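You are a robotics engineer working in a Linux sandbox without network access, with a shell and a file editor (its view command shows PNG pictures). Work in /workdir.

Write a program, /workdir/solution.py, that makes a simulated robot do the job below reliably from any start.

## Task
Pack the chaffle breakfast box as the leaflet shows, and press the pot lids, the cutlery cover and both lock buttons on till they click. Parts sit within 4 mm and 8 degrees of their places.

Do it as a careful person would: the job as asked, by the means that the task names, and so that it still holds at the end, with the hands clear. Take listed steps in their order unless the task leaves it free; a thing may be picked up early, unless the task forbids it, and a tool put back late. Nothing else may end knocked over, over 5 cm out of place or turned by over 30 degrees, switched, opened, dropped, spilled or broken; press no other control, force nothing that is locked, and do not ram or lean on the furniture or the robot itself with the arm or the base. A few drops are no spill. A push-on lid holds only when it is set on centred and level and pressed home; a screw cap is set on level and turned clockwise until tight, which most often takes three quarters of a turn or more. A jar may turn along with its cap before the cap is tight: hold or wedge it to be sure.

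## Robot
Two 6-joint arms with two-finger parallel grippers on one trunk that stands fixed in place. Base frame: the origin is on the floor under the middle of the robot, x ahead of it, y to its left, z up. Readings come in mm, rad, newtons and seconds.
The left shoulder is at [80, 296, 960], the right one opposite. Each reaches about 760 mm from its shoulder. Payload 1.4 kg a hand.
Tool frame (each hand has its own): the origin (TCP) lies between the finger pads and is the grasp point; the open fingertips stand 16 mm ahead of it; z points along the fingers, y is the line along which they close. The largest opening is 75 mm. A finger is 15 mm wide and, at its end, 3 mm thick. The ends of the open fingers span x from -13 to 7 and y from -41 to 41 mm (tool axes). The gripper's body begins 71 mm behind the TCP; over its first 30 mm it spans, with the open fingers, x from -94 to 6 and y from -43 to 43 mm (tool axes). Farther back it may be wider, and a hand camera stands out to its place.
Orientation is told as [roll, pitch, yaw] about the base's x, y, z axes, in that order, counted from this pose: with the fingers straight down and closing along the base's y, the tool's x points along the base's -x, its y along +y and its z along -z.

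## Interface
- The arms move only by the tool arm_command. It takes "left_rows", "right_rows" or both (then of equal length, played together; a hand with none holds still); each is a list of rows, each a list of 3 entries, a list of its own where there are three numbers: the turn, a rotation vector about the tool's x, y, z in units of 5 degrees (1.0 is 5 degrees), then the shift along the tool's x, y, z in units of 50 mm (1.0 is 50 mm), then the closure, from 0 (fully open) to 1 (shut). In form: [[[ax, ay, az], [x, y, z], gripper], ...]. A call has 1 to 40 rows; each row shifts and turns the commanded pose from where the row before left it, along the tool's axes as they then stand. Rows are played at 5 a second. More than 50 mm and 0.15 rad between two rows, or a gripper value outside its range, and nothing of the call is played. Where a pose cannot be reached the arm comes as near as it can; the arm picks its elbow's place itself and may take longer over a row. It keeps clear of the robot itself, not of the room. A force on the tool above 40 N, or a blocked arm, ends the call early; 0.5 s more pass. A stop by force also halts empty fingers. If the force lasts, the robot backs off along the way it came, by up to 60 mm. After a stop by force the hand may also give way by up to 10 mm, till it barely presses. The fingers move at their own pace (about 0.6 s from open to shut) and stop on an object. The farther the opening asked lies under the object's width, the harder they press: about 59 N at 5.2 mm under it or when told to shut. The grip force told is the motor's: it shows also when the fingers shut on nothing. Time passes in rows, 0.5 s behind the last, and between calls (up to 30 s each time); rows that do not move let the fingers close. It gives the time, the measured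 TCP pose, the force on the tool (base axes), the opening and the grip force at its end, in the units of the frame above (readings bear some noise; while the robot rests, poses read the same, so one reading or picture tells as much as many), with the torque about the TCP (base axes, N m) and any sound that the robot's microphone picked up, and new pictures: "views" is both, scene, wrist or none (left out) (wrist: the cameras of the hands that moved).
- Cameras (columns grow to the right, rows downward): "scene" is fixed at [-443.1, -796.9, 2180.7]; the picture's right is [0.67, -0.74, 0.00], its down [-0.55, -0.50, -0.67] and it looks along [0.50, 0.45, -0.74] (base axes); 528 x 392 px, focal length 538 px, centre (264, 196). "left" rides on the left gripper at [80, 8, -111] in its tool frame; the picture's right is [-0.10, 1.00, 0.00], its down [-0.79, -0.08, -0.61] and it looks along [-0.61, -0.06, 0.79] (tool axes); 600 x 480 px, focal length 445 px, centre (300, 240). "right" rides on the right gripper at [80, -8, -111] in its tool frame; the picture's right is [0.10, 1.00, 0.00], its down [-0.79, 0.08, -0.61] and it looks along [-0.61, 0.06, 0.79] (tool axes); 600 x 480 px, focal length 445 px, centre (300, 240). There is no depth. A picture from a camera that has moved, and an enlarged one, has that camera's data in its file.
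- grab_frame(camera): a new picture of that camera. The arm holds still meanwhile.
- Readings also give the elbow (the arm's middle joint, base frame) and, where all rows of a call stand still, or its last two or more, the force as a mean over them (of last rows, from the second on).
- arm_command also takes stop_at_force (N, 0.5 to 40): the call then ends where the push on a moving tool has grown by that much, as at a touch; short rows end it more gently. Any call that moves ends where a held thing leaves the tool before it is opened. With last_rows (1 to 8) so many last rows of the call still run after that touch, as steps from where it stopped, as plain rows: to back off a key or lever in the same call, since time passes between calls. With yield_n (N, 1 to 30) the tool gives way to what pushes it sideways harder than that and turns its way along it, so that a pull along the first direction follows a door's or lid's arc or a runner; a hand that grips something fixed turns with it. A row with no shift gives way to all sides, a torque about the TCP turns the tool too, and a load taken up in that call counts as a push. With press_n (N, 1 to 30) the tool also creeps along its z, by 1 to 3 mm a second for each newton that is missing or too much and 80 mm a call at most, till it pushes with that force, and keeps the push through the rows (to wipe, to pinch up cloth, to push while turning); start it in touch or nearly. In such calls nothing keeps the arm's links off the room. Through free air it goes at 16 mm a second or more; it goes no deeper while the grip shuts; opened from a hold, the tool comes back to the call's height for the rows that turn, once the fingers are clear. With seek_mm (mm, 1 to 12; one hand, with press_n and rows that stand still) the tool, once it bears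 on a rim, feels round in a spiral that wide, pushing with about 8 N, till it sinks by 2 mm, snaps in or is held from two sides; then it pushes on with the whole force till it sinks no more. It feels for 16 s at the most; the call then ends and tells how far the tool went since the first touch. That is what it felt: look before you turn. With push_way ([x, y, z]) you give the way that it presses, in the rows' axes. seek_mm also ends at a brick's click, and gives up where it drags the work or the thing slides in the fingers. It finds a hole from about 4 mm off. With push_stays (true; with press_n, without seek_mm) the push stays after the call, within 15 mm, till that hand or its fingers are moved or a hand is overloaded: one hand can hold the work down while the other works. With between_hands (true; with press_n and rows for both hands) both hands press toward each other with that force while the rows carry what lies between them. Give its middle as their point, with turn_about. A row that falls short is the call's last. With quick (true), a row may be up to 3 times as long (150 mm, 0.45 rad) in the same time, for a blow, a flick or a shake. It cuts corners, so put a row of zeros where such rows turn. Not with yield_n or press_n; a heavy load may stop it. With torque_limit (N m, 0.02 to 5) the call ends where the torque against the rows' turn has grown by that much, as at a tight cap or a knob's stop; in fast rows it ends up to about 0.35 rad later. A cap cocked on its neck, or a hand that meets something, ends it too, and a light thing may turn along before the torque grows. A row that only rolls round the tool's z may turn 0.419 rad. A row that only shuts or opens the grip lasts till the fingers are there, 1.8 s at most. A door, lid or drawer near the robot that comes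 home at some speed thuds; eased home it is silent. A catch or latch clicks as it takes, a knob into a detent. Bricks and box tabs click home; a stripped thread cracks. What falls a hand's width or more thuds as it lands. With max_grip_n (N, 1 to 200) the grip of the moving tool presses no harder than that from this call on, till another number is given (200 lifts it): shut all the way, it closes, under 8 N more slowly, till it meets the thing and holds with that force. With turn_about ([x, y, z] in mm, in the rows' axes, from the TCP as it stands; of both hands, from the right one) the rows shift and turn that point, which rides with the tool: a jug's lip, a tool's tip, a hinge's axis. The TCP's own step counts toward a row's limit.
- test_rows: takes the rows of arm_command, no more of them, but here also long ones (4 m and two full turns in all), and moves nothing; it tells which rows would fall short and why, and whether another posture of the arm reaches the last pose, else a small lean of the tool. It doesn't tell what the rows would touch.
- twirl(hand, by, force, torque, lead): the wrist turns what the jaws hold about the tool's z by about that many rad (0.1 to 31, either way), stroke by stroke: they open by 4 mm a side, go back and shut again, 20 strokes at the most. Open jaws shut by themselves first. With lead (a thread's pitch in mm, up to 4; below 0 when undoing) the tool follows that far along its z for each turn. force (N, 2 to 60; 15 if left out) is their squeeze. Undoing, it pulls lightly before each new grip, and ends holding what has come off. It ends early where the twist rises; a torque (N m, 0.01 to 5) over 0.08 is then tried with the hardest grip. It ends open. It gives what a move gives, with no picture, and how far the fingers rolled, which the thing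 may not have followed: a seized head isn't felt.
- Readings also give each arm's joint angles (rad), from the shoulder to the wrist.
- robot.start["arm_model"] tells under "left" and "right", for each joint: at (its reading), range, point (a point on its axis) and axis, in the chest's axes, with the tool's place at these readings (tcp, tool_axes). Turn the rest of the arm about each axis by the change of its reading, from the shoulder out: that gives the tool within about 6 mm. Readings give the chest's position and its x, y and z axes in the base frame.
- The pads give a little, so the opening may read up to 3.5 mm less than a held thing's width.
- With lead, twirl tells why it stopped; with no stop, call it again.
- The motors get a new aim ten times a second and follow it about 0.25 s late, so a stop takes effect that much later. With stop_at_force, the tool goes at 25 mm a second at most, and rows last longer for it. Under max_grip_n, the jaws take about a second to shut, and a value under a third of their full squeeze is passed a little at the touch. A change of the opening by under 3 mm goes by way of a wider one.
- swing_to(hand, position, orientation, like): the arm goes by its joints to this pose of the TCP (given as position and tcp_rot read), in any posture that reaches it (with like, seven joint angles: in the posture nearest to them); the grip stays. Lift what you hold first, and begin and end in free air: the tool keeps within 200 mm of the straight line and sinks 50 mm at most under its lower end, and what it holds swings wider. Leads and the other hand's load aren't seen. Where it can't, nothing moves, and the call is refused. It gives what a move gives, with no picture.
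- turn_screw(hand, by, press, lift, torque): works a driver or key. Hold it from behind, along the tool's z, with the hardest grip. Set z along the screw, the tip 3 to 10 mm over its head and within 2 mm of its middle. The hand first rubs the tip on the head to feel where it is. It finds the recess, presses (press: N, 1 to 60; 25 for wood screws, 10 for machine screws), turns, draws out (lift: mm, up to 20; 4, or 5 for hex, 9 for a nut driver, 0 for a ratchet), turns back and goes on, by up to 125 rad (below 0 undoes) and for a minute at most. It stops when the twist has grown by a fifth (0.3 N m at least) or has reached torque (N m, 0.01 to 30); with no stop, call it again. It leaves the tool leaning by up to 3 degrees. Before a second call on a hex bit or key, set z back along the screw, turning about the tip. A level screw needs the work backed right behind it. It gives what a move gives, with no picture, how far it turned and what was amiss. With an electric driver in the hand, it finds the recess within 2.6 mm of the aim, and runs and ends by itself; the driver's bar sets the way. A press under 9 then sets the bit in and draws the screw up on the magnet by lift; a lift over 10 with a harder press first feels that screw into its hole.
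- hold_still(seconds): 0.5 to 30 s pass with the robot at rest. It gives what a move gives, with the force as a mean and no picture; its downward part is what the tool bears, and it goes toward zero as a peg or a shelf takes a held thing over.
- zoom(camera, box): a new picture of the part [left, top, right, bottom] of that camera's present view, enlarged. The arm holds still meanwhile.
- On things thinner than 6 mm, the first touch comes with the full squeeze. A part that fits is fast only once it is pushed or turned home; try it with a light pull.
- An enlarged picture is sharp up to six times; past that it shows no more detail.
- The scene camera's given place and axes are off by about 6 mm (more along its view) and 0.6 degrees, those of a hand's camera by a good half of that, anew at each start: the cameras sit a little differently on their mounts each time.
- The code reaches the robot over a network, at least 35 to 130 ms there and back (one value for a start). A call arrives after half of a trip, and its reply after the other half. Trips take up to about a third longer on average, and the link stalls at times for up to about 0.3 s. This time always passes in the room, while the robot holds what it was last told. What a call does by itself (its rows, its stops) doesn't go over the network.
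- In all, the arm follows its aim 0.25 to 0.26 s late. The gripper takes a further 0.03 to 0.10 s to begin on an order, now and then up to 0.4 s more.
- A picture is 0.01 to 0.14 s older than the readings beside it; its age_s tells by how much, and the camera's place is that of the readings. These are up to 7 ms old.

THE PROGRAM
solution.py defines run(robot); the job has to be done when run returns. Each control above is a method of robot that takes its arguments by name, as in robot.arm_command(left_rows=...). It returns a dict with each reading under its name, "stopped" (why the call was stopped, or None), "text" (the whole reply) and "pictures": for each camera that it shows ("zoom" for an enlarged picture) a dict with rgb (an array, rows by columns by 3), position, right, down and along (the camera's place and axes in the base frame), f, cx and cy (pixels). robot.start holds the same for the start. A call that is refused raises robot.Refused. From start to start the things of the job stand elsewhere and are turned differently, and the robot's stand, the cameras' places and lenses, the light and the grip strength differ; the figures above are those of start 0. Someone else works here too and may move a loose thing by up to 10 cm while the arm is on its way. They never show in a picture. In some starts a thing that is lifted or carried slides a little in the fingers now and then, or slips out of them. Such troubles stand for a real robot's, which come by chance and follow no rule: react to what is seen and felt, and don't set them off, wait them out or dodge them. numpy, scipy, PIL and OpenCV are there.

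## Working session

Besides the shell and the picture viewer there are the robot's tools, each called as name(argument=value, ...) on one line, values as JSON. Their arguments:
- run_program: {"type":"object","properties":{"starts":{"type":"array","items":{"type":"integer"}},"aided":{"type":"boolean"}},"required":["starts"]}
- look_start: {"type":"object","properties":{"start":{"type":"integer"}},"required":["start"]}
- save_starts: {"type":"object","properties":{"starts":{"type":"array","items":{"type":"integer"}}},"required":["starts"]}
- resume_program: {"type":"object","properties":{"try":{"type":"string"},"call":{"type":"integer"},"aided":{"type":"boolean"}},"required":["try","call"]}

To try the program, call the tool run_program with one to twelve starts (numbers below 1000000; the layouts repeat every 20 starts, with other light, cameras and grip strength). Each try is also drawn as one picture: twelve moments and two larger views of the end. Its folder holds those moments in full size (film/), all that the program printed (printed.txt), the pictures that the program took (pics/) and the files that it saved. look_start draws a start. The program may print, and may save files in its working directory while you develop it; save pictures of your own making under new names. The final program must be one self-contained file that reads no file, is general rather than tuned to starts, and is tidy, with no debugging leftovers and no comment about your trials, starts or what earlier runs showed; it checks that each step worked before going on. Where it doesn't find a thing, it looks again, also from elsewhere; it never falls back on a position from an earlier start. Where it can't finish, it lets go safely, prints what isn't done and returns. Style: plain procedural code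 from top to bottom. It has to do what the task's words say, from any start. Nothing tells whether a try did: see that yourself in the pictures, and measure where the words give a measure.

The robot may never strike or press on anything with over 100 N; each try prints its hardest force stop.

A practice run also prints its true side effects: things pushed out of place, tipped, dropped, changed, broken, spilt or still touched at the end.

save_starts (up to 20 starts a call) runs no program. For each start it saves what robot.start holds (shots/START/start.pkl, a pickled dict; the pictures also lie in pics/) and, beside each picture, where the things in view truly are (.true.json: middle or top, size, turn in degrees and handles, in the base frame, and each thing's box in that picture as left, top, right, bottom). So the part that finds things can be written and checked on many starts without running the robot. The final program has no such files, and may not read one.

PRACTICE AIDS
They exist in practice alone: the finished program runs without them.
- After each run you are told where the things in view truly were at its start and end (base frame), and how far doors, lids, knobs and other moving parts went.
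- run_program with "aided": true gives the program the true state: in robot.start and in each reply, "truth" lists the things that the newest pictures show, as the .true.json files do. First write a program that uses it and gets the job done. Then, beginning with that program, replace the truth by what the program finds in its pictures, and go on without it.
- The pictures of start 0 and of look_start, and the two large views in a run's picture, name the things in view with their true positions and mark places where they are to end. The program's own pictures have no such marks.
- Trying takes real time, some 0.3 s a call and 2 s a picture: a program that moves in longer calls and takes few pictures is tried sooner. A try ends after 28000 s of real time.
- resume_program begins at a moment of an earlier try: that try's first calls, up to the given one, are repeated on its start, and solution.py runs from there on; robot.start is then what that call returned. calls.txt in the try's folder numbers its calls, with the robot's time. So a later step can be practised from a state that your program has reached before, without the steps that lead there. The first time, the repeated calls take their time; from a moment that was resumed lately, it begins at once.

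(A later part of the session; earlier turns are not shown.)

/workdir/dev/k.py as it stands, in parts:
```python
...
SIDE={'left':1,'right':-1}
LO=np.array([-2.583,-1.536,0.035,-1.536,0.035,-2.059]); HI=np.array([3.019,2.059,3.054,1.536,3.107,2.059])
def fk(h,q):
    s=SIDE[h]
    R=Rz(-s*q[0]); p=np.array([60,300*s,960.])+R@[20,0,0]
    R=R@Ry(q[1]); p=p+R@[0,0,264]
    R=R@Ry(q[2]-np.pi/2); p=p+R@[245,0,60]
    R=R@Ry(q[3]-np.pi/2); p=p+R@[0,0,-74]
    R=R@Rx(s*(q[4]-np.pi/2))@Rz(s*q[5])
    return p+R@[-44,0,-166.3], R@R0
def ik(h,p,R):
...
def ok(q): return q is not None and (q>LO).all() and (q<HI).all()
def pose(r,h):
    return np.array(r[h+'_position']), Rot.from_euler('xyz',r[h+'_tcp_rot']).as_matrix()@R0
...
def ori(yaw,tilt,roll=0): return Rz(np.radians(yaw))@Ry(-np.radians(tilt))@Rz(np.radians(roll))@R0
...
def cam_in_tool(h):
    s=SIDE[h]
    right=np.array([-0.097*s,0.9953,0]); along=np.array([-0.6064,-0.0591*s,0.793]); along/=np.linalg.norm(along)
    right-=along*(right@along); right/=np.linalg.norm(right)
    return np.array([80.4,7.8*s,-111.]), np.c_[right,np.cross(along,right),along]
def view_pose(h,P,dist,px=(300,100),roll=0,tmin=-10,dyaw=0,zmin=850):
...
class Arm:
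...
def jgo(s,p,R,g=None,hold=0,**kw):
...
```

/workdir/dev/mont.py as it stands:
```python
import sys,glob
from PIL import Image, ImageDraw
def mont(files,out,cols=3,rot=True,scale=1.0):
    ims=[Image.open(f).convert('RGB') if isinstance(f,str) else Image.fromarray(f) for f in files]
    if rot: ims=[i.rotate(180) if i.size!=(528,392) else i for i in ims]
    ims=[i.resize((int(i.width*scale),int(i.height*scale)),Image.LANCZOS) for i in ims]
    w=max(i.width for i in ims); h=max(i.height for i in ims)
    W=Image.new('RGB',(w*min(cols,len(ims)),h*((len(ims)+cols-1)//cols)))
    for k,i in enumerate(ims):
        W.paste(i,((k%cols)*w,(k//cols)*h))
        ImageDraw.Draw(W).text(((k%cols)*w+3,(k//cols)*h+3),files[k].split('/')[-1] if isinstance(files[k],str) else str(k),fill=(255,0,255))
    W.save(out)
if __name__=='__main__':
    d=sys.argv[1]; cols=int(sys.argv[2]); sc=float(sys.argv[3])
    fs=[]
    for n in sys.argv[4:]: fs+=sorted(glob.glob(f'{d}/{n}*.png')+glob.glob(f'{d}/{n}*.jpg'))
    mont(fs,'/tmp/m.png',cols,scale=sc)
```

run_program(starts=[3,4,5,6,7,8])

```text
start 3: the program ran to its end; ended at 45 s after 51 calls; force stops 0; side effects: none; picture: runs/006_start3/film.png
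truly, at the start (base frame, mm): breakfast box middle [556.0, -47.0, 778.0], turned -89.0 degrees; long divider middle [636.0, 182.0, 775.0], turned -103.0 degrees; short divider middle [605.0, 190.0, 775.0], turned -103.0 degrees; short divider middle [574.0, 197.0, 775.0], turned -103.0 degrees; ice pack middle [790.0, 367.0, 766.0], turned 100.0 degrees; chaffle half middle [499.0, 343.0, 763.0], turned 91.0 degrees; chaffle half middle [364.0, 101.0, 763.0], turned 10.0 degrees; chaffle half middle [403.0, 443.0, 763.0], turned -21.0 degrees; chaffle half middle [361.0, 357.0, 769.0], turned 173.0 degrees; sausage link middle [343.0, 296.0, 750.0], turned -7.0 degrees; sausage link middle [545.0, 420.0, 750.0], turned 101.0 degrees; syrup pot middle [362.0, -127.0, 759.0], turned 49.0 degrees; cream cheese pot middle [370.0, 42.0, 759.0], turned 81.0 degrees; breakfast box lid middle [598.0, -350.0, 748.0], turned -90.0 degrees; travel fork middle [398.0, -430.0, 744.0], turned -94.0 degrees; travel spoon middle [331.0, -376.0, 744.0], turned -92.0 degrees
truly, at the end (base frame, mm): breakfast box middle [556.0, -47.0, 778.0], turned -89.0 degrees; long divider middle [636.0, 182.0, 775.0], turned -103.0 degrees; short divider middle [605.0, 190.0, 775.0], turned -103.0 degrees; short divider middle [574.0, 197.0, 775.0], turned -103.0 degrees; ice pack middle [790.0, 367.0, 766.0], turned 100.0 degrees; chaffle half middle [499.0, 343.0, 763.0], turned 91.0 degrees; chaffle half middle [364.0, 101.0, 763.0], turned 10.0 degrees; chaffle half middle [361.0, 357.0, 769.0], turned 173.0 degrees; sausage link middle [343.0, 296.0, 750.0], turned -7.0 degrees; sausage link middle [545.0, 420.0, 750.0], turned 101.0 degrees; syrup pot middle [362.0, -127.0, 759.0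], turned 49.0 degrees; cream cheese pot middle [370.0, 42.0, 759.0], turned 81.0 degrees; breakfast box lid middle [598.0, -350.0, 748.0], turned -90.0 degrees; travel fork middle [398.0, -430.0, 744.0], turned -94.0 degrees; pot lid middle [388.0, -51.0, 745.0], turned -171.0 degrees; pot lid middle [365.0, -217.0, 745.0], turned 98.0 degrees
real 16:38:12 39.28984260559082

start 4: the program ran to its end; ended at 43 s after 51 calls; force stops 0; side effects: none; picture: runs/006_start4/film.png
truly, at the start (base frame, mm): breakfast box middle [558.0, 10.0, 778.0], turned -90.0 degrees; long divider middle [660.0, 260.0, 775.0], turned -90.0 degrees; short divider middle [628.0, 260.0, 775.0], turned -90.0 degrees; short divider middle [596.0, 260.0, 775.0], turned -90.0 degrees; ice pack middle [808.0, 367.0, 766.0], turned -125.0 degrees; chaffle half middle [395.0, 144.0, 768.0], turned 68.0 degrees; chaffle half middle [524.0, 374.0, 763.0], turned 72.0 degrees; chaffle half middle [751.0, 248.0, 763.0], turned -61.0 degrees; chaffle half middle [492.0, 500.0, 763.0], turned 20.0 degrees; sausage link middle [341.0, 378.0, 750.0], turned 39.0 degrees; sausage link middle [628.0, 472.0, 750.0], turned 172.0 degrees; syrup pot middle [343.0, 257.0, 759.0], turned -134.0 degrees; cream cheese pot middle [325.0, -85.0, 759.0], turned -162.0 degrees; breakfast box lid middle [598.0, -300.0, 748.0], turned -90.0 degrees; travel fork middle [399.0, -410.0, 744.0], turned -170.0 degrees; travel spoon middle [348.0, -263.0, 744.0], turned -80.0 degrees
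truly, at the end (base frame, mm): breakfast box middle [558.0, 10.0, 778.0], turned -90.0 degrees; long divider middle [660.0, 260.0, 775.0], turned -90.0 degrees; short divider middle [628.0, 260.0, 775.0], turned -90.0 degrees; short divider middle [596.0, 260.0, 775.0], turned -90.0 degrees; ice pack middle [808.0, 367.0, 766.0], turned -125.0 degrees; chaffle half middle [395.0, 144.0, 768.0], turned 68.0 degrees; chaffle half middle [524.0, 374.0, 763.0], turned 72.0 degrees; chaffle half middle [751.0, 248.0, 763.0], turned -61.0 degrees; chaffle half middle [492.0, 500.0, 763.0], turned 20.0 degrees; sausage link middle [341.0, 378.0, 750.0], turned 39.0 degrees; sausage link middle [628.0, 472.0, 750.0], turned 172.0 degrees; syrup pot middle [343.0, 257.0, 759.0], turned -134.0 degrees; cream cheese pot middle [325.0, -85.0, 759.0], turned -162.0 degrees; breakfast box lid middle [598.0, -300.0, 748.0], turned -90.0 degrees; travel fork middle [399.0, -410.0, 744.0], turned -170.0 degrees; travel spoon middle [348.0, -263.0, 744.0], turned -80.0 degrees
real 16:37:51 43.647016286849976

start 5: the program ran to its end; ended at 45 s after 51 calls; force stops 0; side effects: none; picture: runs/006_start5/film.png
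truly, at the start (base frame, mm): breakfast box middle [584.0, -93.0, 778.0], turned -84.0 degrees; long divider middle [708.0, 158.0, 775.0], turned -91.0 degrees; short divider middle [676.0, 158.0, 775.0], turned -91.0 degrees; short divider middle [644.0, 159.0, 775.0], turned -91.0 degrees; ice pack middle [606.0, 343.0, 766.0], turned 87.0 degrees; chaffle half middle [317.0, 174.0, 763.0], turned -92.0 degrees; chaffle half middle [579.0, 121.0, 763.0], turned 120.0 degrees; chaffle half middle [422.0, 209.0, 749.0], turned -29.0 degrees; chaffle half middle [534.0, 355.0, 763.0], turned 128.0 degrees; sausage link middle [690.0, 373.0, 750.0], turned -33.0 degrees; sausage link middle [340.0, 320.0, 750.0], turned 34.0 degrees; syrup pot middle [400.0, -28.0, 759.0], turned 178.0 degrees; cream cheese pot middle [401.0, -87.0, 759.0], turned 97.0 degrees; breakfast box lid middle [595.0, -403.0, 748.0], turned -89.0 degrees; travel fork middle [394.0, -466.0, 744.0], turned -83.0 degrees; travel spoon middle [333.0, -470.0, 744.0], turned 103.0 degrees
truly, at the end (base frame, mm): breakfast box middle [584.0, -93.0, 778.0], turned -84.0 degrees; long divider middle [708.0, 158.0, 775.0], turned -91.0 degrees; short divider middle [676.0, 158.0, 775.0], turned -91.0 degrees; short divider middle [644.0, 159.0, 775.0], turned -91.0 degrees; ice pack middle [606.0, 343.0, 766.0], turned 87.0 degrees; chaffle half middle [317.0, 174.0, 763.0], turned -92.0 degrees; chaffle half middle [579.0, 121.0, 763.0], turned 120.0 degrees; chaffle half middle [422.0, 209.0, 749.0], turned -29.0 degrees; chaffle half middle [534.0, 355.0, 763.0], turned 128.0 degrees; sausage link middle [690.0, 373.0, 750.0], turned -33.0 degrees; sausage link middle [340.0, 320.0, 750.0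], turned 34.0 degrees; syrup pot middle [400.0, -28.0, 759.0], turned 178.0 degrees; cream cheese pot middle [401.0, -87.0, 759.0], turned 97.0 degrees; breakfast box lid middle [595.0, -403.0, 748.0], turned -89.0 degrees; travel fork middle [394.0, -466.0, 744.0], turned -83.0 degrees; travel spoon middle [333.0, -470.0, 744.0], turned 103.0 degrees
real 16:38:10 39.67323565483093

start 6: the program ran to its end; ended at 44 s after 51 calls; force stops 0; side effects: none; picture: runs/006_start6/film.png
truly, at the start (base frame, mm): breakfast box middle [578.0, 1.0, 778.0], turned -85.0 degrees; long divider middle [670.0, 250.0, 775.0], turned -84.0 degrees; short divider middle [638.0, 247.0, 775.0], turned -84.0 degrees; short divider middle [607.0, 243.0, 775.0], turned -84.0 degrees; ice pack middle [601.0, 481.0, 766.0], turned -43.0 degrees; chaffle half middle [357.0, 311.0, 763.0], turned 7.0 degrees; chaffle half middle [392.0, 153.0, 763.0], turned 178.0 degrees; chaffle half middle [778.0, 141.0, 763.0], turned 77.0 degrees; chaffle half middle [523.0, 460.0, 763.0], turned 105.0 degrees; sausage link middle [529.0, 351.0, 750.0], turned -52.0 degrees; syrup pot middle [423.0, 74.0, 759.0], turned 50.0 degrees; cream cheese pot middle [352.0, 4.0, 759.0], turned -95.0 degrees; breakfast box lid middle [598.0, -300.0, 748.0], turned -90.0 degrees; travel fork middle [313.0, -379.0, 744.0], turned -85.0 degrees; travel spoon middle [379.0, -323.0, 744.0], turned -99.0 degrees; pot lid middle [405.0, -183.0, 745.0], turned -116.0 degrees
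truly, at the end (base frame, mm): breakfast box middle [578.0, 1.0, 778.0], turned -85.0 degrees; long divider middle [670.0, 250.0, 775.0], turned -84.0 degrees; short divider middle [638.0, 247.0, 775.0], turned -84.0 degrees; short divider middle [607.0, 243.0, 775.0], turned -84.0 degrees; ice pack middle [601.0, 481.0, 766.0], turned -43.0 degrees; chaffle half middle [357.0, 311.0, 763.0], turned 7.0 degrees; chaffle half middle [392.0, 153.0, 763.0], turned 178.0 degrees; chaffle half middle [778.0, 141.0, 763.0], turned 77.0 degrees; chaffle half middle [523.0, 460.0, 763.0], turned 105.0 degrees; sausage link middle [695.0, 397.0, 750.0], turned -13.0 degrees; sausage link middle [529.0, 351.0, 750.0], turned -52.0 degrees; syrup pot middle [423.0, 74.0, 759.0], turned 50.0 degrees; cream cheese pot middle [352.0, 4.0, 759.0], turned -95.0 degrees; breakfast box lid middle [598.0, -300.0, 748.0], turned -90.0 degrees; travel fork middle [313.0, -379.0, 744.0], turned -85.0 degrees; travel spoon middle [379.0, -323.0, 744.0], turned -99.0 degrees
real 16:37:51 43.7853307723999

start 7: the program ran to its end; ended at 45 s after 51 calls; force stops 0; side effects: none; picture: runs/006_start7/film.png
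truly, at the start (base frame, mm): breakfast box middle [564.0, -3.0, 778.0], turned -88.0 degrees; long divider middle [631.0, 238.0, 775.0], turned -65.0 degrees; short divider middle [602.0, 225.0, 775.0], turned -65.0 degrees; short divider middle [573.0, 211.0, 775.0], turned -65.0 degrees; ice pack middle [716.0, 284.0, 766.0], turned 117.0 degrees; chaffle half middle [333.0, 170.0, 763.0], turned -95.0 degrees; chaffle half middle [346.0, 308.0, 763.0], turned -109.0 degrees; chaffle half middle [466.0, 391.0, 772.0], turned 110.0 degrees; chaffle half middle [529.0, 431.0, 763.0], turned -82.0 degrees; sausage link middle [692.0, 484.0, 750.0], turned -10.0 degrees; syrup pot middle [407.0, 12.0, 759.0], turned -124.0 degrees; cream cheese pot middle [462.0, -184.0, 759.0], turned -87.0 degrees; breakfast box lid middle [598.0, -300.0, 748.0], turned -90.0 degrees; travel fork middle [389.0, -342.0, 744.0], turned -90.0 degrees; travel spoon middle [326.0, -350.0, 744.0], turned -93.0 degrees; pot lid middle [353.0, -212.0, 745.0], turned -69.0 degrees
truly, at the end (base frame, mm): breakfast box middle [564.0, -3.0, 778.0], turned -88.0 degrees; long divider middle [631.0, 238.0, 775.0], turned -65.0 degrees; short divider middle [602.0, 225.0, 775.0], turned -65.0 degrees; short divider middle [573.0, 211.0, 775.0], turned -65.0 degrees; ice pack middle [716.0, 284.0, 766.0], turned 117.0 degrees; chaffle half middle [333.0, 170.0, 763.0], turned -95.0 degrees; chaffle half middle [346.0, 308.0, 763.0], turned -109.0 degrees; chaffle half middle [466.0, 391.0, 772.0], turned 110.0 degrees; chaffle half middle [529.0, 431.0, 763.0], turned -82.0 degrees; sausage link middle [692.0, 484.0, 750.0], turned -10.0 degrees; syrup pot middle [407.0, 12.0, 759.0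], turned -124.0 degrees; cream cheese pot middle [462.0, -184.0, 759.0], turned -87.0 degrees; breakfast box lid middle [598.0, -300.0, 748.0], turned -90.0 degrees; travel fork middle [389.0, -342.0, 744.0], turned -90.0 degrees; travel spoon middle [326.0, -350.0, 744.0], turned -93.0 degrees; pot lid middle [353.0, -212.0, 745.0], turned -69.0 degrees
real 16:37:51 44.34349489212036

start 8: the program ran to its end; ended at 45 s after 51 calls; force stops 0; side effects: none; picture: runs/006_start8/film.png
truly, at the start (base frame, mm): breakfast box middle [553.0, 3.0, 778.0], turned -87.0 degrees; long divider middle [653.0, 276.0, 775.0], turned -84.0 degrees; short divider middle [621.0, 272.0, 775.0], turned -84.0 degrees; short divider middle [589.0, 269.0, 775.0], turned -84.0 degrees; ice pack middle [775.0, 154.0, 766.0], turned 62.0 degrees; chaffle half middle [485.0, 393.0, 772.0], turned 136.0 degrees; chaffle half middle [465.0, 251.0, 770.0], turned -101.0 degrees; chaffle half middle [775.0, 309.0, 763.0], turned 61.0 degrees; chaffle half middle [332.0, 158.0, 763.0], turned 86.0 degrees; sausage link middle [349.0, 470.0, 750.0], turned 88.0 degrees; sausage link middle [359.0, 337.0, 750.0], turned 90.0 degrees; syrup pot middle [414.0, -23.0, 759.0], turned 101.0 degrees; cream cheese pot middle [335.0, -33.0, 759.0], turned 56.0 degrees; breakfast box lid middle [598.0, -300.0, 748.0], turned -90.0 degrees; travel fork middle [322.0, -370.0, 744.0], turned -86.0 degrees; travel spoon middle [386.0, -310.0, 744.0], turned -84.0 degrees
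truly, at the end (base frame, mm): breakfast box middle [553.0, 3.0, 778.0], turned -87.0 degrees; long divider middle [653.0, 276.0, 775.0], turned -84.0 degrees; short divider middle [621.0, 272.0, 775.0], turned -84.0 degrees; short divider middle [589.0, 269.0, 775.0], turned -84.0 degrees; ice pack middle [775.0, 154.0, 766.0], turned 62.0 degrees; chaffle half middle [485.0, 393.0, 772.0], turned 136.0 degrees; chaffle half middle [465.0, 251.0, 770.0], turned -101.0 degrees; chaffle half middle [775.0, 309.0, 763.0], turned 61.0 degrees; chaffle half middle [332.0, 158.0, 763.0], turned 86.0 degrees; sausage link middle [349.0, 470.0, 750.0], turned 88.0 degrees; sausage link middle [359.0, 337.0, 750.0], turned 90.0 degrees; syrup pot middle [414.0, -23.0, 759.0], turned 101.0 degrees; cream cheese pot middle [335.0, -33.0, 759.0], turned 56.0 degrees; breakfast box lid middle [598.0, -300.0, 748.0], turned -90.0 degrees; travel fork middle [322.0, -370.0, 744.0], turned -86.0 degrees; travel spoon middle [386.0, -310.0, 744.0], turned -84.0 degrees
real 16:37:51 45.31700396537781
```

```bash
cd /workdir; cat runs/006_start3/steps.txt
```

```text
go 3.0 cmd [ 480. -150.  880.] err [0.7 0.2 2.6] [-0.06 -0.14 -0.16] dq [ 0.07 -0.14 -0.45  0.39  0.13  0.05] [4.4, 1.2, 0.2]
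ax0 1.0 3.8 cmd [ 481. -150.  880.] err [ 0.4 -1.1  1.9] [-0.01 -0.12 -0.31] dq [-0.12 -0.23 -0.12  0.21  0.15  0.21] [-2.0, -0.6, 0.6]
ax0 1.0 4.6 cmd [ 482. -150.  880.] err [-0.5 -1.   1.1] [-0.    0.   -0.18] dq [-0.07 -0.27  0.21  0.09  0.05  0.13] [-1.5, -0.7, -0.6]
ax0 1.0 5.5 cmd [ 483. -150.  880.] err [ 0.  -1.2  1.2] [ 0.04 -0.1  -0.29] dq [-0.08 -0.25  0.14 -0.03  0.07  0.18] [-4.9, -1.4, -0.5]
ax0 1.0 6.2 cmd [ 484. -150.  880.] err [-0.3 -0.7  1.1] [-0.02 -0.25 -0.33] dq [-0.04 -0.34  0.24 -0.1   0.08  0.22] [-1.5, -1.2, -0.7]
ax0 1.0 7.1 cmd [ 485. -150.  880.] err [-0.5 -0.3  0.6] [ 0.04 -0.1  -0.29] dq [ 0.   -0.27  0.4  -0.22  0.1   0.26] [-1.3, -0.1, -0.1]
ax0 -1.0 7.9 cmd [ 484. -150.  880.] err [ 0.6 -0.4  0.7] [ 0.08 -0.21 -0.29] dq [-0.04 -0.06  0.07 -0.1   0.08  0.22] [-0.7, 0.0, 0.7]
ax0 -1.0 8.7 cmd [ 483. -150.  880.] err [1.  0.  0.6] [-0.03 -0.07 -0.25] dq [-0.03  0.04 -0.21  0.02  0.18  0.18] [2.5, 0.3, 0.3]
ax0 -1.0 9.5 cmd [ 482. -150.  880.] err [ 0.4  0.  -0.9] [-0.16  0.13 -0.21] dq [-0.07  0.25 -0.2   0.15  0.16  0.13] [2.0, 0.1, -0.6]
ax0 -1.0 10.3 cmd [ 481. -150.  880.] err [ 0.2 -0.7 -2.3] [-0.14  0.38 -0.18] dq [-0.12  0.46 -0.24  0.21  0.15  0.09] [1.8, 0.3, 0.9]
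ax0 -1.0 11.1 cmd [ 480. -150.  880.] err [ 0.  -0.7 -2.9] [-0.18  0.49 -0.18] dq [-0.05  0.55 -0.28  0.22  0.13  0.17] [2.1, 0.4, -0.7]
ax0 5.0 11.9 cmd [ 485. -150.  880.] err [-0.4 -0.5  0.9] [ 0.08 -0.21 -0.29] dq [ 0.   -0.38  0.29 -0.22  0.1   0.26] [-2.6, -1.4, -0.7]
ax0 5.0 12.7 cmd [ 490. -150.  880.] err [-0.2  0.5  1.3] [-0.   -0.3  -0.22] dq [ 0.11 -0.41  0.38 -0.35  0.17  0.35] [-2.2, -0.6, 0.0]
ax0 5.0 13.6 cmd [ 495. -150.  880.] err [-0.2  1.4  1.2] [-0.   -0.3  -0.22] dq [ 0.2  -0.23  0.24 -0.21  0.24  0.37] [-7.2, -2.1, -0.9]
ax0 -5.0 14.5 cmd [ 490. -150.  880.] err [-1.  -0.6 -4.7] [-0.34  0.61 -0.27] dq [-0.01  0.56 -0.02  0.05  0.17  0.18] [-2.0, -0.5, -0.5]
ax0 -5.0 15.3 cmd [ 485. -150.  880.] err [-0.2 -0.1 -2.1] [-0.2   0.24 -0.1 ] dq [ 0.    0.42 -0.11  0.12  0.21  0.03] [3.3, 1.0, 0.3]
ax0 -5.0 16.1 cmd [ 480. -150.  880.] err [-0.4 -1.4 -2.4] [-0.28  0.45 -0.16] dq [-0.16  0.38 -0.17  0.33  0.13 -0.06] [3.3, 0.6, 0.4]
ax1 1.0 16.9 cmd [ 480. -149.  880.] err [-0.5 -2.2 -2.6] [-0.3   0.51 -0.16] dq [-0.17  0.42 -0.05  0.29  0.09 -0.07] [2.3, 0.3, -0.2]
ax1 1.0 17.7 cmd [ 480. -148.  880.] err [-1.1 -1.5 -2.7] [-0.2   0.54 -0.12] dq [-0.07  0.34  0.07  0.24  0.05 -0.01] [1.6, -0.2, 0.4]
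ax1 1.0 18.5 cmd [ 480. -147.  880.] err [-1.1 -1.3 -3. ] [-0.18  0.49 -0.06] dq [-0.13  0.27  0.19  0.09  0.01 -0.02] [0.4, 0.1, 0.5]
ax1 1.0 19.3 cmd [ 480. -146.  880.] err [-1.6 -0.6 -2.6] [-0.08  0.53 -0.02] dq [-0.03  0.19  0.31  0.04 -0.04  0.04] [-1.1, 0.0, -0.9]
ax1 1.0 20.2 cmd [ 480. -145.  880.] err [-1.5 -1.5 -2.6] [-0.04  0.42 -0.08] dq [-0.15  0.12  0.43 -0.   -0.08 -0.08] [-1.2, -1.2, -1.1]
ax1 -1.0 21.0 cmd [ 480. -146.  880.] err [-1.4 -0.8 -2.4] [-0.04  0.42 -0.08] dq [-0.03  0.19  0.31  0.04 -0.04  0.04] [0.9, -1.0, 0.2]
ax1 -1.0 21.8 cmd [ 480. -147.  880.] err [-1.4  0.2 -2.4] [-0.04  0.42 -0.08] dq [0.09 0.27 0.19 0.09 0.01 0.16] [-0.7, -0.4, -0.1]
ax1 -1.0 22.6 cmd [ 480. -148.  880.] err [-0.9  0.4 -2.3] [-0.04  0.42 -0.14] dq [-0.01  0.34  0.07  0.13  0.05  0.22] [-1.0, 0.1, -0.4]
ax1 -1.0 23.4 cmd [ 480. -149.  880.] err [-0.8 -0.1 -2.5] [-0.09  0.4  -0.27] dq [ 0.06  0.42 -0.05  0.17 -0.02  0.22] [1.5, 0.4, 0.2]
ax1 -1.0 24.2 cmd [ 480. -150.  880.] err [-0.8  1.2 -2.4] [-0.04  0.42 -0.19] dq [ 0.18  0.49 -0.17  0.22  0.13  0.45] [1.6, 0.1, 0.7]
ax1 5.0 25.0 cmd [ 480. -145.  880.] err [-1.  -1.2 -2. ] [ 0.    0.31 -0.19] dq [-0.15  0.12  0.2  -0.   -0.08  0.04] [-5.5, -2.6, 0.0]
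ax1 5.0 25.8 cmd [ 480. -140.  880.] err [-0.5 -0.5  0.6] [ 0.18 -0.18 -0.08] dq [-0.09 -0.27  0.36 -0.23 -0.12 -0.03] [3.5, 0.6, 0.0]
ax1 5.0 26.6 cmd [ 480. -135.  880.] err [ 0.4 -0.4  0.1] [ 0.25 -0.21 -0.06] dq [-0.07 -0.22  0.38 -0.36 -0.21 -0.09] [-6.0, -2.8, -0.5]
ax1 -5.0 27.4 cmd [ 480. -140.  880.] err [0.8 1.8 0.2] [ 0.16 -0.12 -0.02] dq [ 0.14  0.13 -0.15 -0.12 -0.    0.14] [1.5, 1.2, 1.0]
ax1 -5.0 28.2 cmd [ 480. -145.  880.] err [-0.2  0.8 -2.5] [-0.1   0.27 -0.18] dq [ 0.13  0.52 -0.2   0.11  0.09  0.32] [2.0, 1.5, 0.6]
ax1 -5.0 29.0 cmd [ 480. -150.  880.] err [-0.6  0.4 -3.2] [-0.28  0.45 -0.27] dq [ 0.18  0.55 -0.17  0.1   0.25  0.34] [4.7, 1.9, 1.6]
ax2 1.0 29.8 cmd [ 480. -150.  881.] err [-0.6  0.3 -3.8] [-0.28  0.45 -0.27] dq [ 0.18  0.55 -0.02  0.01  0.25  0.34] [0.7, 0.4, -0.3]
ax2 1.0 30.6 cmd [ 480. -150.  882.] err [-0.5  0.3 -4.7] [-0.28  0.45 -0.27] dq [ 0.18  0.61  0.13 -0.19  0.25  0.34] [0.9, 0.2, -1.2]
ax2 1.0 31.4 cmd [ 480. -150.  883.] err [-0.9  0.4 -5.5] [-0.28  0.45 -0.27] dq [ 0.18  0.66  0.27 -0.28  0.25  0.34] [-0.6, 0.8, -1.1]
ax2 1.0 32.2 cmd [ 480. -150.  884.] err [-1.   0.2 -5.4] [-0.28  0.45 -0.27] dq [ 0.18  0.49  0.42 -0.42  0.25  0.34] [-0.2, 0.9, -1.7]
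ax2 1.0 33.0 cmd [ 480. -150.  885.] err [-1.5 -0.1 -5.1] [-0.28  0.45 -0.27] dq [ 0.18  0.42  0.46 -0.4   0.25  0.34] [0.4, 0.0, -1.0]
ax2 -1.0 33.9 cmd [ 480. -150.  884.] err [-1.3 -0.6 -4.3] [-0.38  0.42 -0.31] dq [ 0.07  0.37  0.42 -0.19  0.25  0.22] [0.5, 0.4, -0.8]
ax2 -1.0 34.6 cmd [ 480. -150.  883.] err [-1.3 -0.5 -3.2] [-0.38  0.42 -0.31] dq [0.07 0.32 0.27 0.01 0.25 0.22] [2.0, 0.9, 0.1]
ax2 -1.0 35.5 cmd [ 480. -150.  882.] err [-1.  -0.8 -2.6] [-0.29  0.33 -0.29] dq [0.07 0.26 0.13 0.1  0.25 0.22] [2.9, 1.0, 0.3]
ax2 -1.0 36.3 cmd [ 480. -150.  881.] err [-0.5 -1.  -1.9] [-0.25  0.22 -0.29] dq [-0.05  0.21 -0.02  0.13  0.25  0.17] [1.2, 0.6, 0.2]
ax2 -1.0 37.1 cmd [ 480. -150.  880.] err [-0.6 -0.7 -1. ] [-0.29  0.33 -0.29] dq [ 0.07  0.15 -0.17  0.33  0.25  0.22] [-1.8, 0.1, -0.7]
ax2 5.0 37.9 cmd [ 480. -150.  885.] err [-1.2 -0.7 -4.5] [-0.36  0.36 -0.31] dq [ 0.07  0.37  0.34 -0.22  0.25  0.22] [0.4, 0.1, -0.3]
ax2 5.0 38.7 cmd [ 480. -150.  890.] err [-1.1 -0.4 -4.9] [-0.36  0.36 -0.2 ] dq [ 0.07  0.51  0.31 -0.33  0.25  0.22] [-0.2, 0.2, -0.9]
ax2 5.0 39.5 cmd [ 480. -150.  895.] err [-0.5 -0.5 -5. ] [-0.36  0.36 -0.31] dq [ 0.07  0.46  0.3  -0.38  0.25  0.17] [-0.8, 1.0, -0.7]
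ax2 -5.0 40.3 cmd [ 480. -150.  890.] err [ 0.3 -0.2 -0.5] [-0.26  0.09 -0.25] dq [ 0.07  0.33 -0.38  0.24  0.25  0.17] [2.0, 1.8, -0.8]
ax2 -5.0 41.1 cmd [ 480. -150.  885.] err [ 0.3 -0.6  1. ] [-0.24  0.04 -0.25] dq [-0.05  0.08 -0.34  0.41  0.25  0.17] [0.7, 0.0, 0.9]
ax2 -5.0 41.9 cmd [ 480. -150.  880.] err [ 0.7 -0.7  2.5] [-0.16 -0.18 -0.31] dq [-0.05 -0.14 -0.28  0.39  0.25  0.17] [-1.3, 0.2, 0.2]
hold 44.7 cmd [ 480. -150.  880.] err [ 0.6 -0.5  2.6] [-0.16 -0.18 -0.31] dq [-0.05 -0.14 -0.28  0.39  0.25  0.17] [0.9, 0.3, 0.7]
```

```bash
cd /workdir
cat > solution.py <<'EOF'
import sys; sys.path.insert(0,'/workdir/dev')
from k import *
def run(robot):
    t0=time.time()
    log=[]
    rng=np.random.default_rng(int(abs(robot.start['left_position'][0])*10))
    L=Arm(robot,'left',log); Rr=Arm(robot,'right',log)
    def box(r):
        for t in r.get('truth',[]):
            if t['name']=='breakfast box': return np.array(t['centre'])
    B=box(robot.start)
    L.jgo([300,450,980],ori(30,0)); Rr.jgo([300,-450,980],ori(-30,0))
    for A in (L,Rr):
        n=0
        for it in range(400):
            v=view_pose(A.h,B+[rng.uniform(-20,20),rng.uniform(-20,20),0],rng.uniform(250,400),px=(rng.uniform(250,350),rng.uniform(90,170)),roll=rng.uniform(-80,80),tmin=int(rng.uniform(-10,40)),dyaw=rng.uniform(-35,35),zmin=880)
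            if v is None or v[0][0]>590: continue
            c=v[0]+v[1]@cam_in_tool(A.h)[0]
            if c[2]<900: continue
            q0=ik(A.h,A.p,A.R); q1=ik(A.h,*v)
            P=[fk(A.h,q0+(q1-q0)*s) for s in np.linspace(0,1,20)]
            if min(min(p[2],(p+R@[100,0,-111])[2]) for p,R in P)<860 or max(p[0] for p,R in P)>640: continue
            r=A.jgo(*v,hold=2,views='wrist')
            if box(r) is not None: B=box(r)
            n+=1
            if n==24: break
        A.jgo([300,450*SIDE[A.h],980],ori(30*SIDE[A.h],0))
    # gripper views
    S=robot.start['pictures']['scene']; C=np.array(S['position'])
    A=Rr if C[1]<0 else L
    for ax,sg,g in ((1,1,0),(1,-1,1),(0,1,0),(0,-1,1),(0,1,.6)):
        best=None
        for it in range(3000):
            p=np.array([rng.uniform(330,520),SIDE[A.h]*rng.uniform(250,520),rng.uniform(950,1100)])
            d=p+[0,0,40]-C; d/=np.linalg.norm(d)
            z=rng.normal(size=3); z-=d*(z@d); z/=np.linalg.norm(z)
            R=np.c_[np.cross(d*sg,z),d*sg,z] if ax==1 else np.c_[d*sg,np.cross(z,d*sg),z]
            q=ik(A.h,p,R)
            if ok(q) and q[2]>.6 and (q>LO+.15).all() and (q<HI-.15).all() and (best is None or z[2]<best[1][2,2]): best=(p,R)
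        if best is None: print('none',ax,sg); continue
        r=A.jgo(*best,g=g,hold=4)
        p,R=pose(r,A.h); d=p+R@[-20,0,-70]-C; z=d@S['along']
        u,v=S['cx']+S['f']*(d@S['right'])/z,S['cy']+S['f']*(d@S['down'])/z; w=S['f']*170/z
        try: log.append((A.h,None,None,robot.zoom(camera='scene',box=[int(max(0,u-w)),int(max(0,v-w*.74)),int(min(528,u+w)),int(min(392,v+w*.74))])))
        except robot.Refused as e: print(e)
    pickle.dump(log,open('log.pkl','wb'))
    print('real',time.time()-t0)
EOF
```

```text
(no output)
```

run_program(starts=[1,3,4,7,8], aided=true)

```text
start 1: the program ran to its end; ended at 156 s after 60 calls; force stops 0; side effects: none; picture: runs/007_start1/film.png
truly, at the start (base frame, mm): breakfast box middle [579.0, 3.0, 778.0], turned -91.0 degrees; long divider middle [660.0, 260.0, 775.0], turned -90.0 degrees; short divider middle [628.0, 260.0, 775.0], turned -90.0 degrees; short divider middle [596.0, 260.0, 775.0], turned -90.0 degrees; ice pack middle [743.0, 340.0, 766.0], turned -177.0 degrees; chaffle half middle [758.0, 228.0, 763.0], turned 85.0 degrees; chaffle half middle [547.0, 210.0, 763.0], turned 82.0 degrees; chaffle half middle [328.0, 200.0, 763.0], turned -65.0 degrees; sausage link middle [332.0, 74.0, 750.0], turned -87.0 degrees; sausage link middle [604.0, 529.0, 750.0], turned -179.0 degrees; syrup pot middle [387.0, 93.0, 759.0], turned -135.0 degrees; cream cheese pot middle [340.0, -95.0, 759.0], turned -96.0 degrees; breakfast box lid middle [591.0, -303.0, 748.0], turned -90.0 degrees; travel fork middle [384.0, -381.0, 744.0], turned -89.0 degrees; travel spoon middle [339.0, -430.0, 744.0], turned 87.0 degrees; pot lid middle [443.0, -3.0, 745.0], turned -69.0 degrees
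truly, at the end (base frame, mm): breakfast box middle [579.0, 3.0, 778.0], turned -91.0 degrees; long divider middle [660.0, 260.0, 775.0], turned -90.0 degrees; short divider middle [628.0, 260.0, 775.0], turned -90.0 degrees; short divider middle [596.0, 260.0, 775.0], turned -90.0 degrees; ice pack middle [743.0, 340.0, 766.0], turned -177.0 degrees; chaffle half middle [758.0, 228.0, 763.0], turned 85.0 degrees; chaffle half middle [547.0, 210.0, 763.0], turned 82.0 degrees; chaffle half middle [328.0, 200.0, 763.0], turned -65.0 degrees; sausage link middle [604.0, 529.0, 750.0], turned -179.0 degrees; syrup pot middle [387.0, 93.0, 759.0], turned -135.0 degrees; cream cheese pot middle [340.0, -95.0, 759.0], turned -96.0 degrees; breakfast box lid middle [591.0, -303.0, 748.0], turned -90.0 degrees; travel fork middle [384.0, -381.0, 744.0], turned -89.0 degrees; travel spoon middle [339.0, -430.0, 744.0], turned 87.0 degrees; pot lid middle [443.0, -3.0, 745.0], turned -69.0 degrees; pot lid middle [439.0, -142.0, 745.0], turned 95.0 degrees
none 1 -1
real 193.89183735847473

start 3: the program ran to its end; ended at 160 s after 60 calls; force stops 0; side effects: none; picture: runs/007_start3/film.png
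truly, at the start (base frame, mm): breakfast box middle [556.0, -47.0, 778.0], turned -89.0 degrees; long divider middle [636.0, 182.0, 775.0], turned -103.0 degrees; short divider middle [605.0, 190.0, 775.0], turned -103.0 degrees; short divider middle [574.0, 197.0, 775.0], turned -103.0 degrees; ice pack middle [790.0, 367.0, 766.0], turned 100.0 degrees; chaffle half middle [499.0, 343.0, 763.0], turned 91.0 degrees; chaffle half middle [364.0, 101.0, 763.0], turned 10.0 degrees; chaffle half middle [403.0, 443.0, 763.0], turned -21.0 degrees; chaffle half middle [361.0, 357.0, 769.0], turned 173.0 degrees; sausage link middle [343.0, 296.0, 750.0], turned -7.0 degrees; sausage link middle [545.0, 420.0, 750.0], turned 101.0 degrees; syrup pot middle [362.0, -127.0, 759.0], turned 49.0 degrees; cream cheese pot middle [370.0, 42.0, 759.0], turned 81.0 degrees; breakfast box lid middle [598.0, -350.0, 748.0], turned -90.0 degrees; travel fork middle [398.0, -430.0, 744.0], turned -94.0 degrees; travel spoon middle [331.0, -376.0, 744.0], turned -92.0 degrees
truly, at the end (base frame, mm): breakfast box middle [556.0, -47.0, 778.0], turned -89.0 degrees; long divider middle [636.0, 182.0, 775.0], turned -103.0 degrees; short divider middle [605.0, 190.0, 775.0], turned -103.0 degrees; short divider middle [574.0, 197.0, 775.0], turned -103.0 degrees; ice pack middle [790.0, 367.0, 766.0], turned 100.0 degrees; chaffle half middle [499.0, 343.0, 763.0], turned 91.0 degrees; chaffle half middle [364.0, 101.0, 763.0], turned 10.0 degrees; chaffle half middle [403.0, 443.0, 763.0], turned -21.0 degrees; chaffle half middle [361.0, 357.0, 769.0], turned 173.0 degrees; sausage link middle [343.0, 296.0, 750.0], turned -7.0 degrees; sausage link middle [545.0, 420.0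, 750.0], turned 101.0 degrees; syrup pot middle [362.0, -127.0, 759.0], turned 49.0 degrees; cream cheese pot middle [370.0, 42.0, 759.0], turned 81.0 degrees; breakfast box lid middle [598.0, -350.0, 748.0], turned -90.0 degrees; travel fork middle [398.0, -430.0, 744.0], turned -94.0 degrees; travel spoon middle [331.0, -376.0, 744.0], turned -92.0 degrees
none 0 -1
real 197.08469915390015

start 4: the program ran to its end; ended at 177 s after 62 calls; force stops 0; side effects: none; picture: runs/007_start4/film.png
truly, at the start (base frame, mm): breakfast box middle [558.0, 10.0, 778.0], turned -90.0 degrees; long divider middle [660.0, 260.0, 775.0], turned -90.0 degrees; short divider middle [628.0, 260.0, 775.0], turned -90.0 degrees; short divider middle [596.0, 260.0, 775.0], turned -90.0 degrees; ice pack middle [808.0, 367.0, 766.0], turned -125.0 degrees; chaffle half middle [395.0, 144.0, 768.0], turned 68.0 degrees; chaffle half middle [524.0, 374.0, 763.0], turned 72.0 degrees; chaffle half middle [751.0, 248.0, 763.0], turned -61.0 degrees; chaffle half middle [492.0, 500.0, 763.0], turned 20.0 degrees; sausage link middle [341.0, 378.0, 750.0], turned 39.0 degrees; sausage link middle [628.0, 472.0, 750.0], turned 172.0 degrees; syrup pot middle [343.0, 257.0, 759.0], turned -134.0 degrees; cream cheese pot middle [325.0, -85.0, 759.0], turned -162.0 degrees; breakfast box lid middle [598.0, -300.0, 748.0], turned -90.0 degrees; travel fork middle [399.0, -410.0, 744.0], turned -170.0 degrees; travel spoon middle [348.0, -263.0, 744.0], turned -80.0 degrees
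truly, at the end (base frame, mm): breakfast box middle [558.0, 10.0, 778.0], turned -90.0 degrees; long divider middle [660.0, 260.0, 775.0], turned -90.0 degrees; short divider middle [628.0, 260.0, 775.0], turned -90.0 degrees; short divider middle [596.0, 260.0, 775.0], turned -90.0 degrees; ice pack middle [808.0, 367.0, 766.0], turned -125.0 degrees; chaffle half middle [395.0, 144.0, 768.0], turned 68.0 degrees; chaffle half middle [524.0, 374.0, 763.0], turned 72.0 degrees; chaffle half middle [751.0, 248.0, 763.0], turned -61.0 degrees; chaffle half middle [492.0, 500.0, 763.0], turned 20.0 degrees; sausage link middle [341.0, 378.0, 750.0], turned 39.0 degrees; sausage link middle [628.0, 472.0, 750.0], turned 172.0 degrees; syrup pot middle [343.0, 257.0, 759.0], turned -134.0 degrees; cream cheese pot middle [325.0, -85.0, 759.0], turned -162.0 degrees; breakfast box lid middle [598.0, -300.0, 748.0], turned -90.0 degrees; travel fork middle [399.0, -410.0, 744.0], turned -170.0 degrees; travel spoon middle [348.0, -263.0, 744.0], turned -80.0 degrees
real 217.85572719573975

start 7: the program ran to its end; ended at 166 s after 60 calls; force stops 0; side effects: none; picture: runs/007_start7/film.png
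truly, at the start (base frame, mm): breakfast box middle [564.0, -3.0, 778.0], turned -88.0 degrees; long divider middle [631.0, 238.0, 775.0], turned -65.0 degrees; short divider middle [602.0, 225.0, 775.0], turned -65.0 degrees; short divider middle [573.0, 211.0, 775.0], turned -65.0 degrees; ice pack middle [716.0, 284.0, 766.0], turned 117.0 degrees; chaffle half middle [333.0, 170.0, 763.0], turned -95.0 degrees; chaffle half middle [346.0, 308.0, 763.0], turned -109.0 degrees; chaffle half middle [466.0, 391.0, 772.0], turned 110.0 degrees; chaffle half middle [529.0, 431.0, 763.0], turned -82.0 degrees; sausage link middle [692.0, 484.0, 750.0], turned -10.0 degrees; syrup pot middle [407.0, 12.0, 759.0], turned -124.0 degrees; cream cheese pot middle [462.0, -184.0, 759.0], turned -87.0 degrees; breakfast box lid middle [598.0, -300.0, 748.0], turned -90.0 degrees; travel fork middle [389.0, -342.0, 744.0], turned -90.0 degrees; travel spoon middle [326.0, -350.0, 744.0], turned -93.0 degrees; pot lid middle [353.0, -212.0, 745.0], turned -69.0 degrees
truly, at the end (base frame, mm): breakfast box middle [564.0, -3.0, 778.0], turned -88.0 degrees; long divider middle [631.0, 238.0, 775.0], turned -65.0 degrees; short divider middle [602.0, 225.0, 775.0], turned -65.0 degrees; ice pack middle [716.0, 284.0, 766.0], turned 117.0 degrees; chaffle half middle [333.0, 170.0, 763.0], turned -95.0 degrees; chaffle half middle [529.0, 431.0, 763.0], turned -82.0 degrees; sausage link middle [692.0, 484.0, 750.0], turned -10.0 degrees; syrup pot middle [407.0, 12.0, 759.0], turned -124.0 degrees; cream cheese pot middle [462.0, -184.0, 759.0], turned -87.0 degrees; breakfast box lid middle [598.0, -300.0, 748.0], turned -90.0 degrees; travel fork middle [389.0, -342.0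, 744.0], turned -90.0 degrees; travel spoon middle [326.0, -350.0, 744.0], turned -93.0 degrees; pot lid middle [353.0, -212.0, 745.0], turned -69.0 degrees; pot lid middle [334.0, 74.0, 745.0], turned -4.0 degrees; cutlery cover middle [460.0, -330.0, 746.0], turned -90.0 degrees; lock button middle [366.0, -61.0, 747.0], turned 79.0 degrees
none 1 -1
real 209.67215704917908

start 8: the program ran to its end; ended at 162 s after 60 calls; force stops 0; side effects: none; picture: runs/007_start8/film.png
truly, at the start (base frame, mm): breakfast box middle [553.0, 3.0, 778.0], turned -87.0 degrees; long divider middle [653.0, 276.0, 775.0], turned -84.0 degrees; short divider middle [621.0, 272.0, 775.0], turned -84.0 degrees; short divider middle [589.0, 269.0, 775.0], turned -84.0 degrees; ice pack middle [775.0, 154.0, 766.0], turned 62.0 degrees; chaffle half middle [485.0, 393.0, 772.0], turned 136.0 degrees; chaffle half middle [465.0, 251.0, 770.0], turned -101.0 degrees; chaffle half middle [775.0, 309.0, 763.0], turned 61.0 degrees; chaffle half middle [332.0, 158.0, 763.0], turned 86.0 degrees; sausage link middle [349.0, 470.0, 750.0], turned 88.0 degrees; sausage link middle [359.0, 337.0, 750.0], turned 90.0 degrees; syrup pot middle [414.0, -23.0, 759.0], turned 101.0 degrees; cream cheese pot middle [335.0, -33.0, 759.0], turned 56.0 degrees; breakfast box lid middle [598.0, -300.0, 748.0], turned -90.0 degrees; travel fork middle [322.0, -370.0, 744.0], turned -86.0 degrees; travel spoon middle [386.0, -310.0, 744.0], turned -84.0 degrees
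truly, at the end (base frame, mm): breakfast box middle [553.0, 3.0, 778.0], turned -87.0 degrees; long divider middle [653.0, 276.0, 775.0], turned -84.0 degrees; short divider middle [621.0, 272.0, 775.0], turned -84.0 degrees; short divider middle [589.0, 269.0, 775.0], turned -84.0 degrees; ice pack middle [775.0, 154.0, 766.0], turned 62.0 degrees; chaffle half middle [485.0, 393.0, 772.0], turned 136.0 degrees; chaffle half middle [465.0, 251.0, 770.0], turned -101.0 degrees; chaffle half middle [775.0, 309.0, 763.0], turned 61.0 degrees; chaffle half middle [332.0, 158.0, 763.0], turned 86.0 degrees; sausage link middle [349.0, 470.0, 750.0], turned 88.0 degrees; sausage link middle [359.0, 337.0, 750.0], turned 90.0 degrees; syrup pot middle [414.0, -23.0, 759.0], turned 101.0 degrees; cream cheese pot middle [335.0, -33.0, 759.0], turned 56.0 degrees; breakfast box lid middle [598.0, -300.0, 748.0], turned -90.0 degrees; travel fork middle [322.0, -370.0, 744.0], turned -86.0 degrees; travel spoon middle [386.0, -310.0, 744.0], turned -84.0 degrees
none 1 -1
real 207.90312504768372
```

```bash
cd /workdir; df -h /workdir | tail -1; python3 - <<'EOF'
import sys; sys.path.insert(0,'dev')
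from mont import *
import glob
fs=sorted(glob.glob('runs/007_start[178]/pics/*zoom.png'))
mont(fs,'/tmp/m.png',4,rot=False,scale=0.9)
from k import *
seen={}
for s in (1,3,4,7,8):
    for h,p,R,r in pickle.load(open(f'runs/007_start{s}/log.pkl','rb')):
        for t in r.get('truth',[]): seen[t['name']]=t
for t in seen.values(): print(t['name'],t['size'],t['foot_top_z'],[k for k in t if k not in('name','centre','size','yaw','tilt','foot_top_z')])
EOF
```

```text
/dev/vda        252G  1.9G   80G   3% /
breakfast box [268.0, 166.0, 77.0] [740.0, 817.0] []
long divider [157.0, 3.0, 54.0] [748.0, 802.0] []
short divider [103.0, 3.0, 54.0] [748.0, 802.0] []
ice pack [92.0, 24.0, 53.0] [740.0, 793.0] []
chaffle half [93.0, 13.0, 46.0] [740.0, 787.0] []
sausage link [92.0, 20.0, 19.0] [740.0, 759.0] []
syrup pot [38.0, 38.0, 38.0] [740.0, 778.0] []
cream cheese pot [38.0, 38.0, 38.0] [740.0, 778.0] []
breakfast box lid [268.0, 166.0, 17.0] [740.0, 757.0] []
travel fork [142.0, 18.0, 9.0] [740.0, 749.0] []
travel spoon [142.0, 18.0, 9.0] [740.0, 749.0] []
pot lid [45.0, 45.0, 11.0] [740.0, 751.0] []
```

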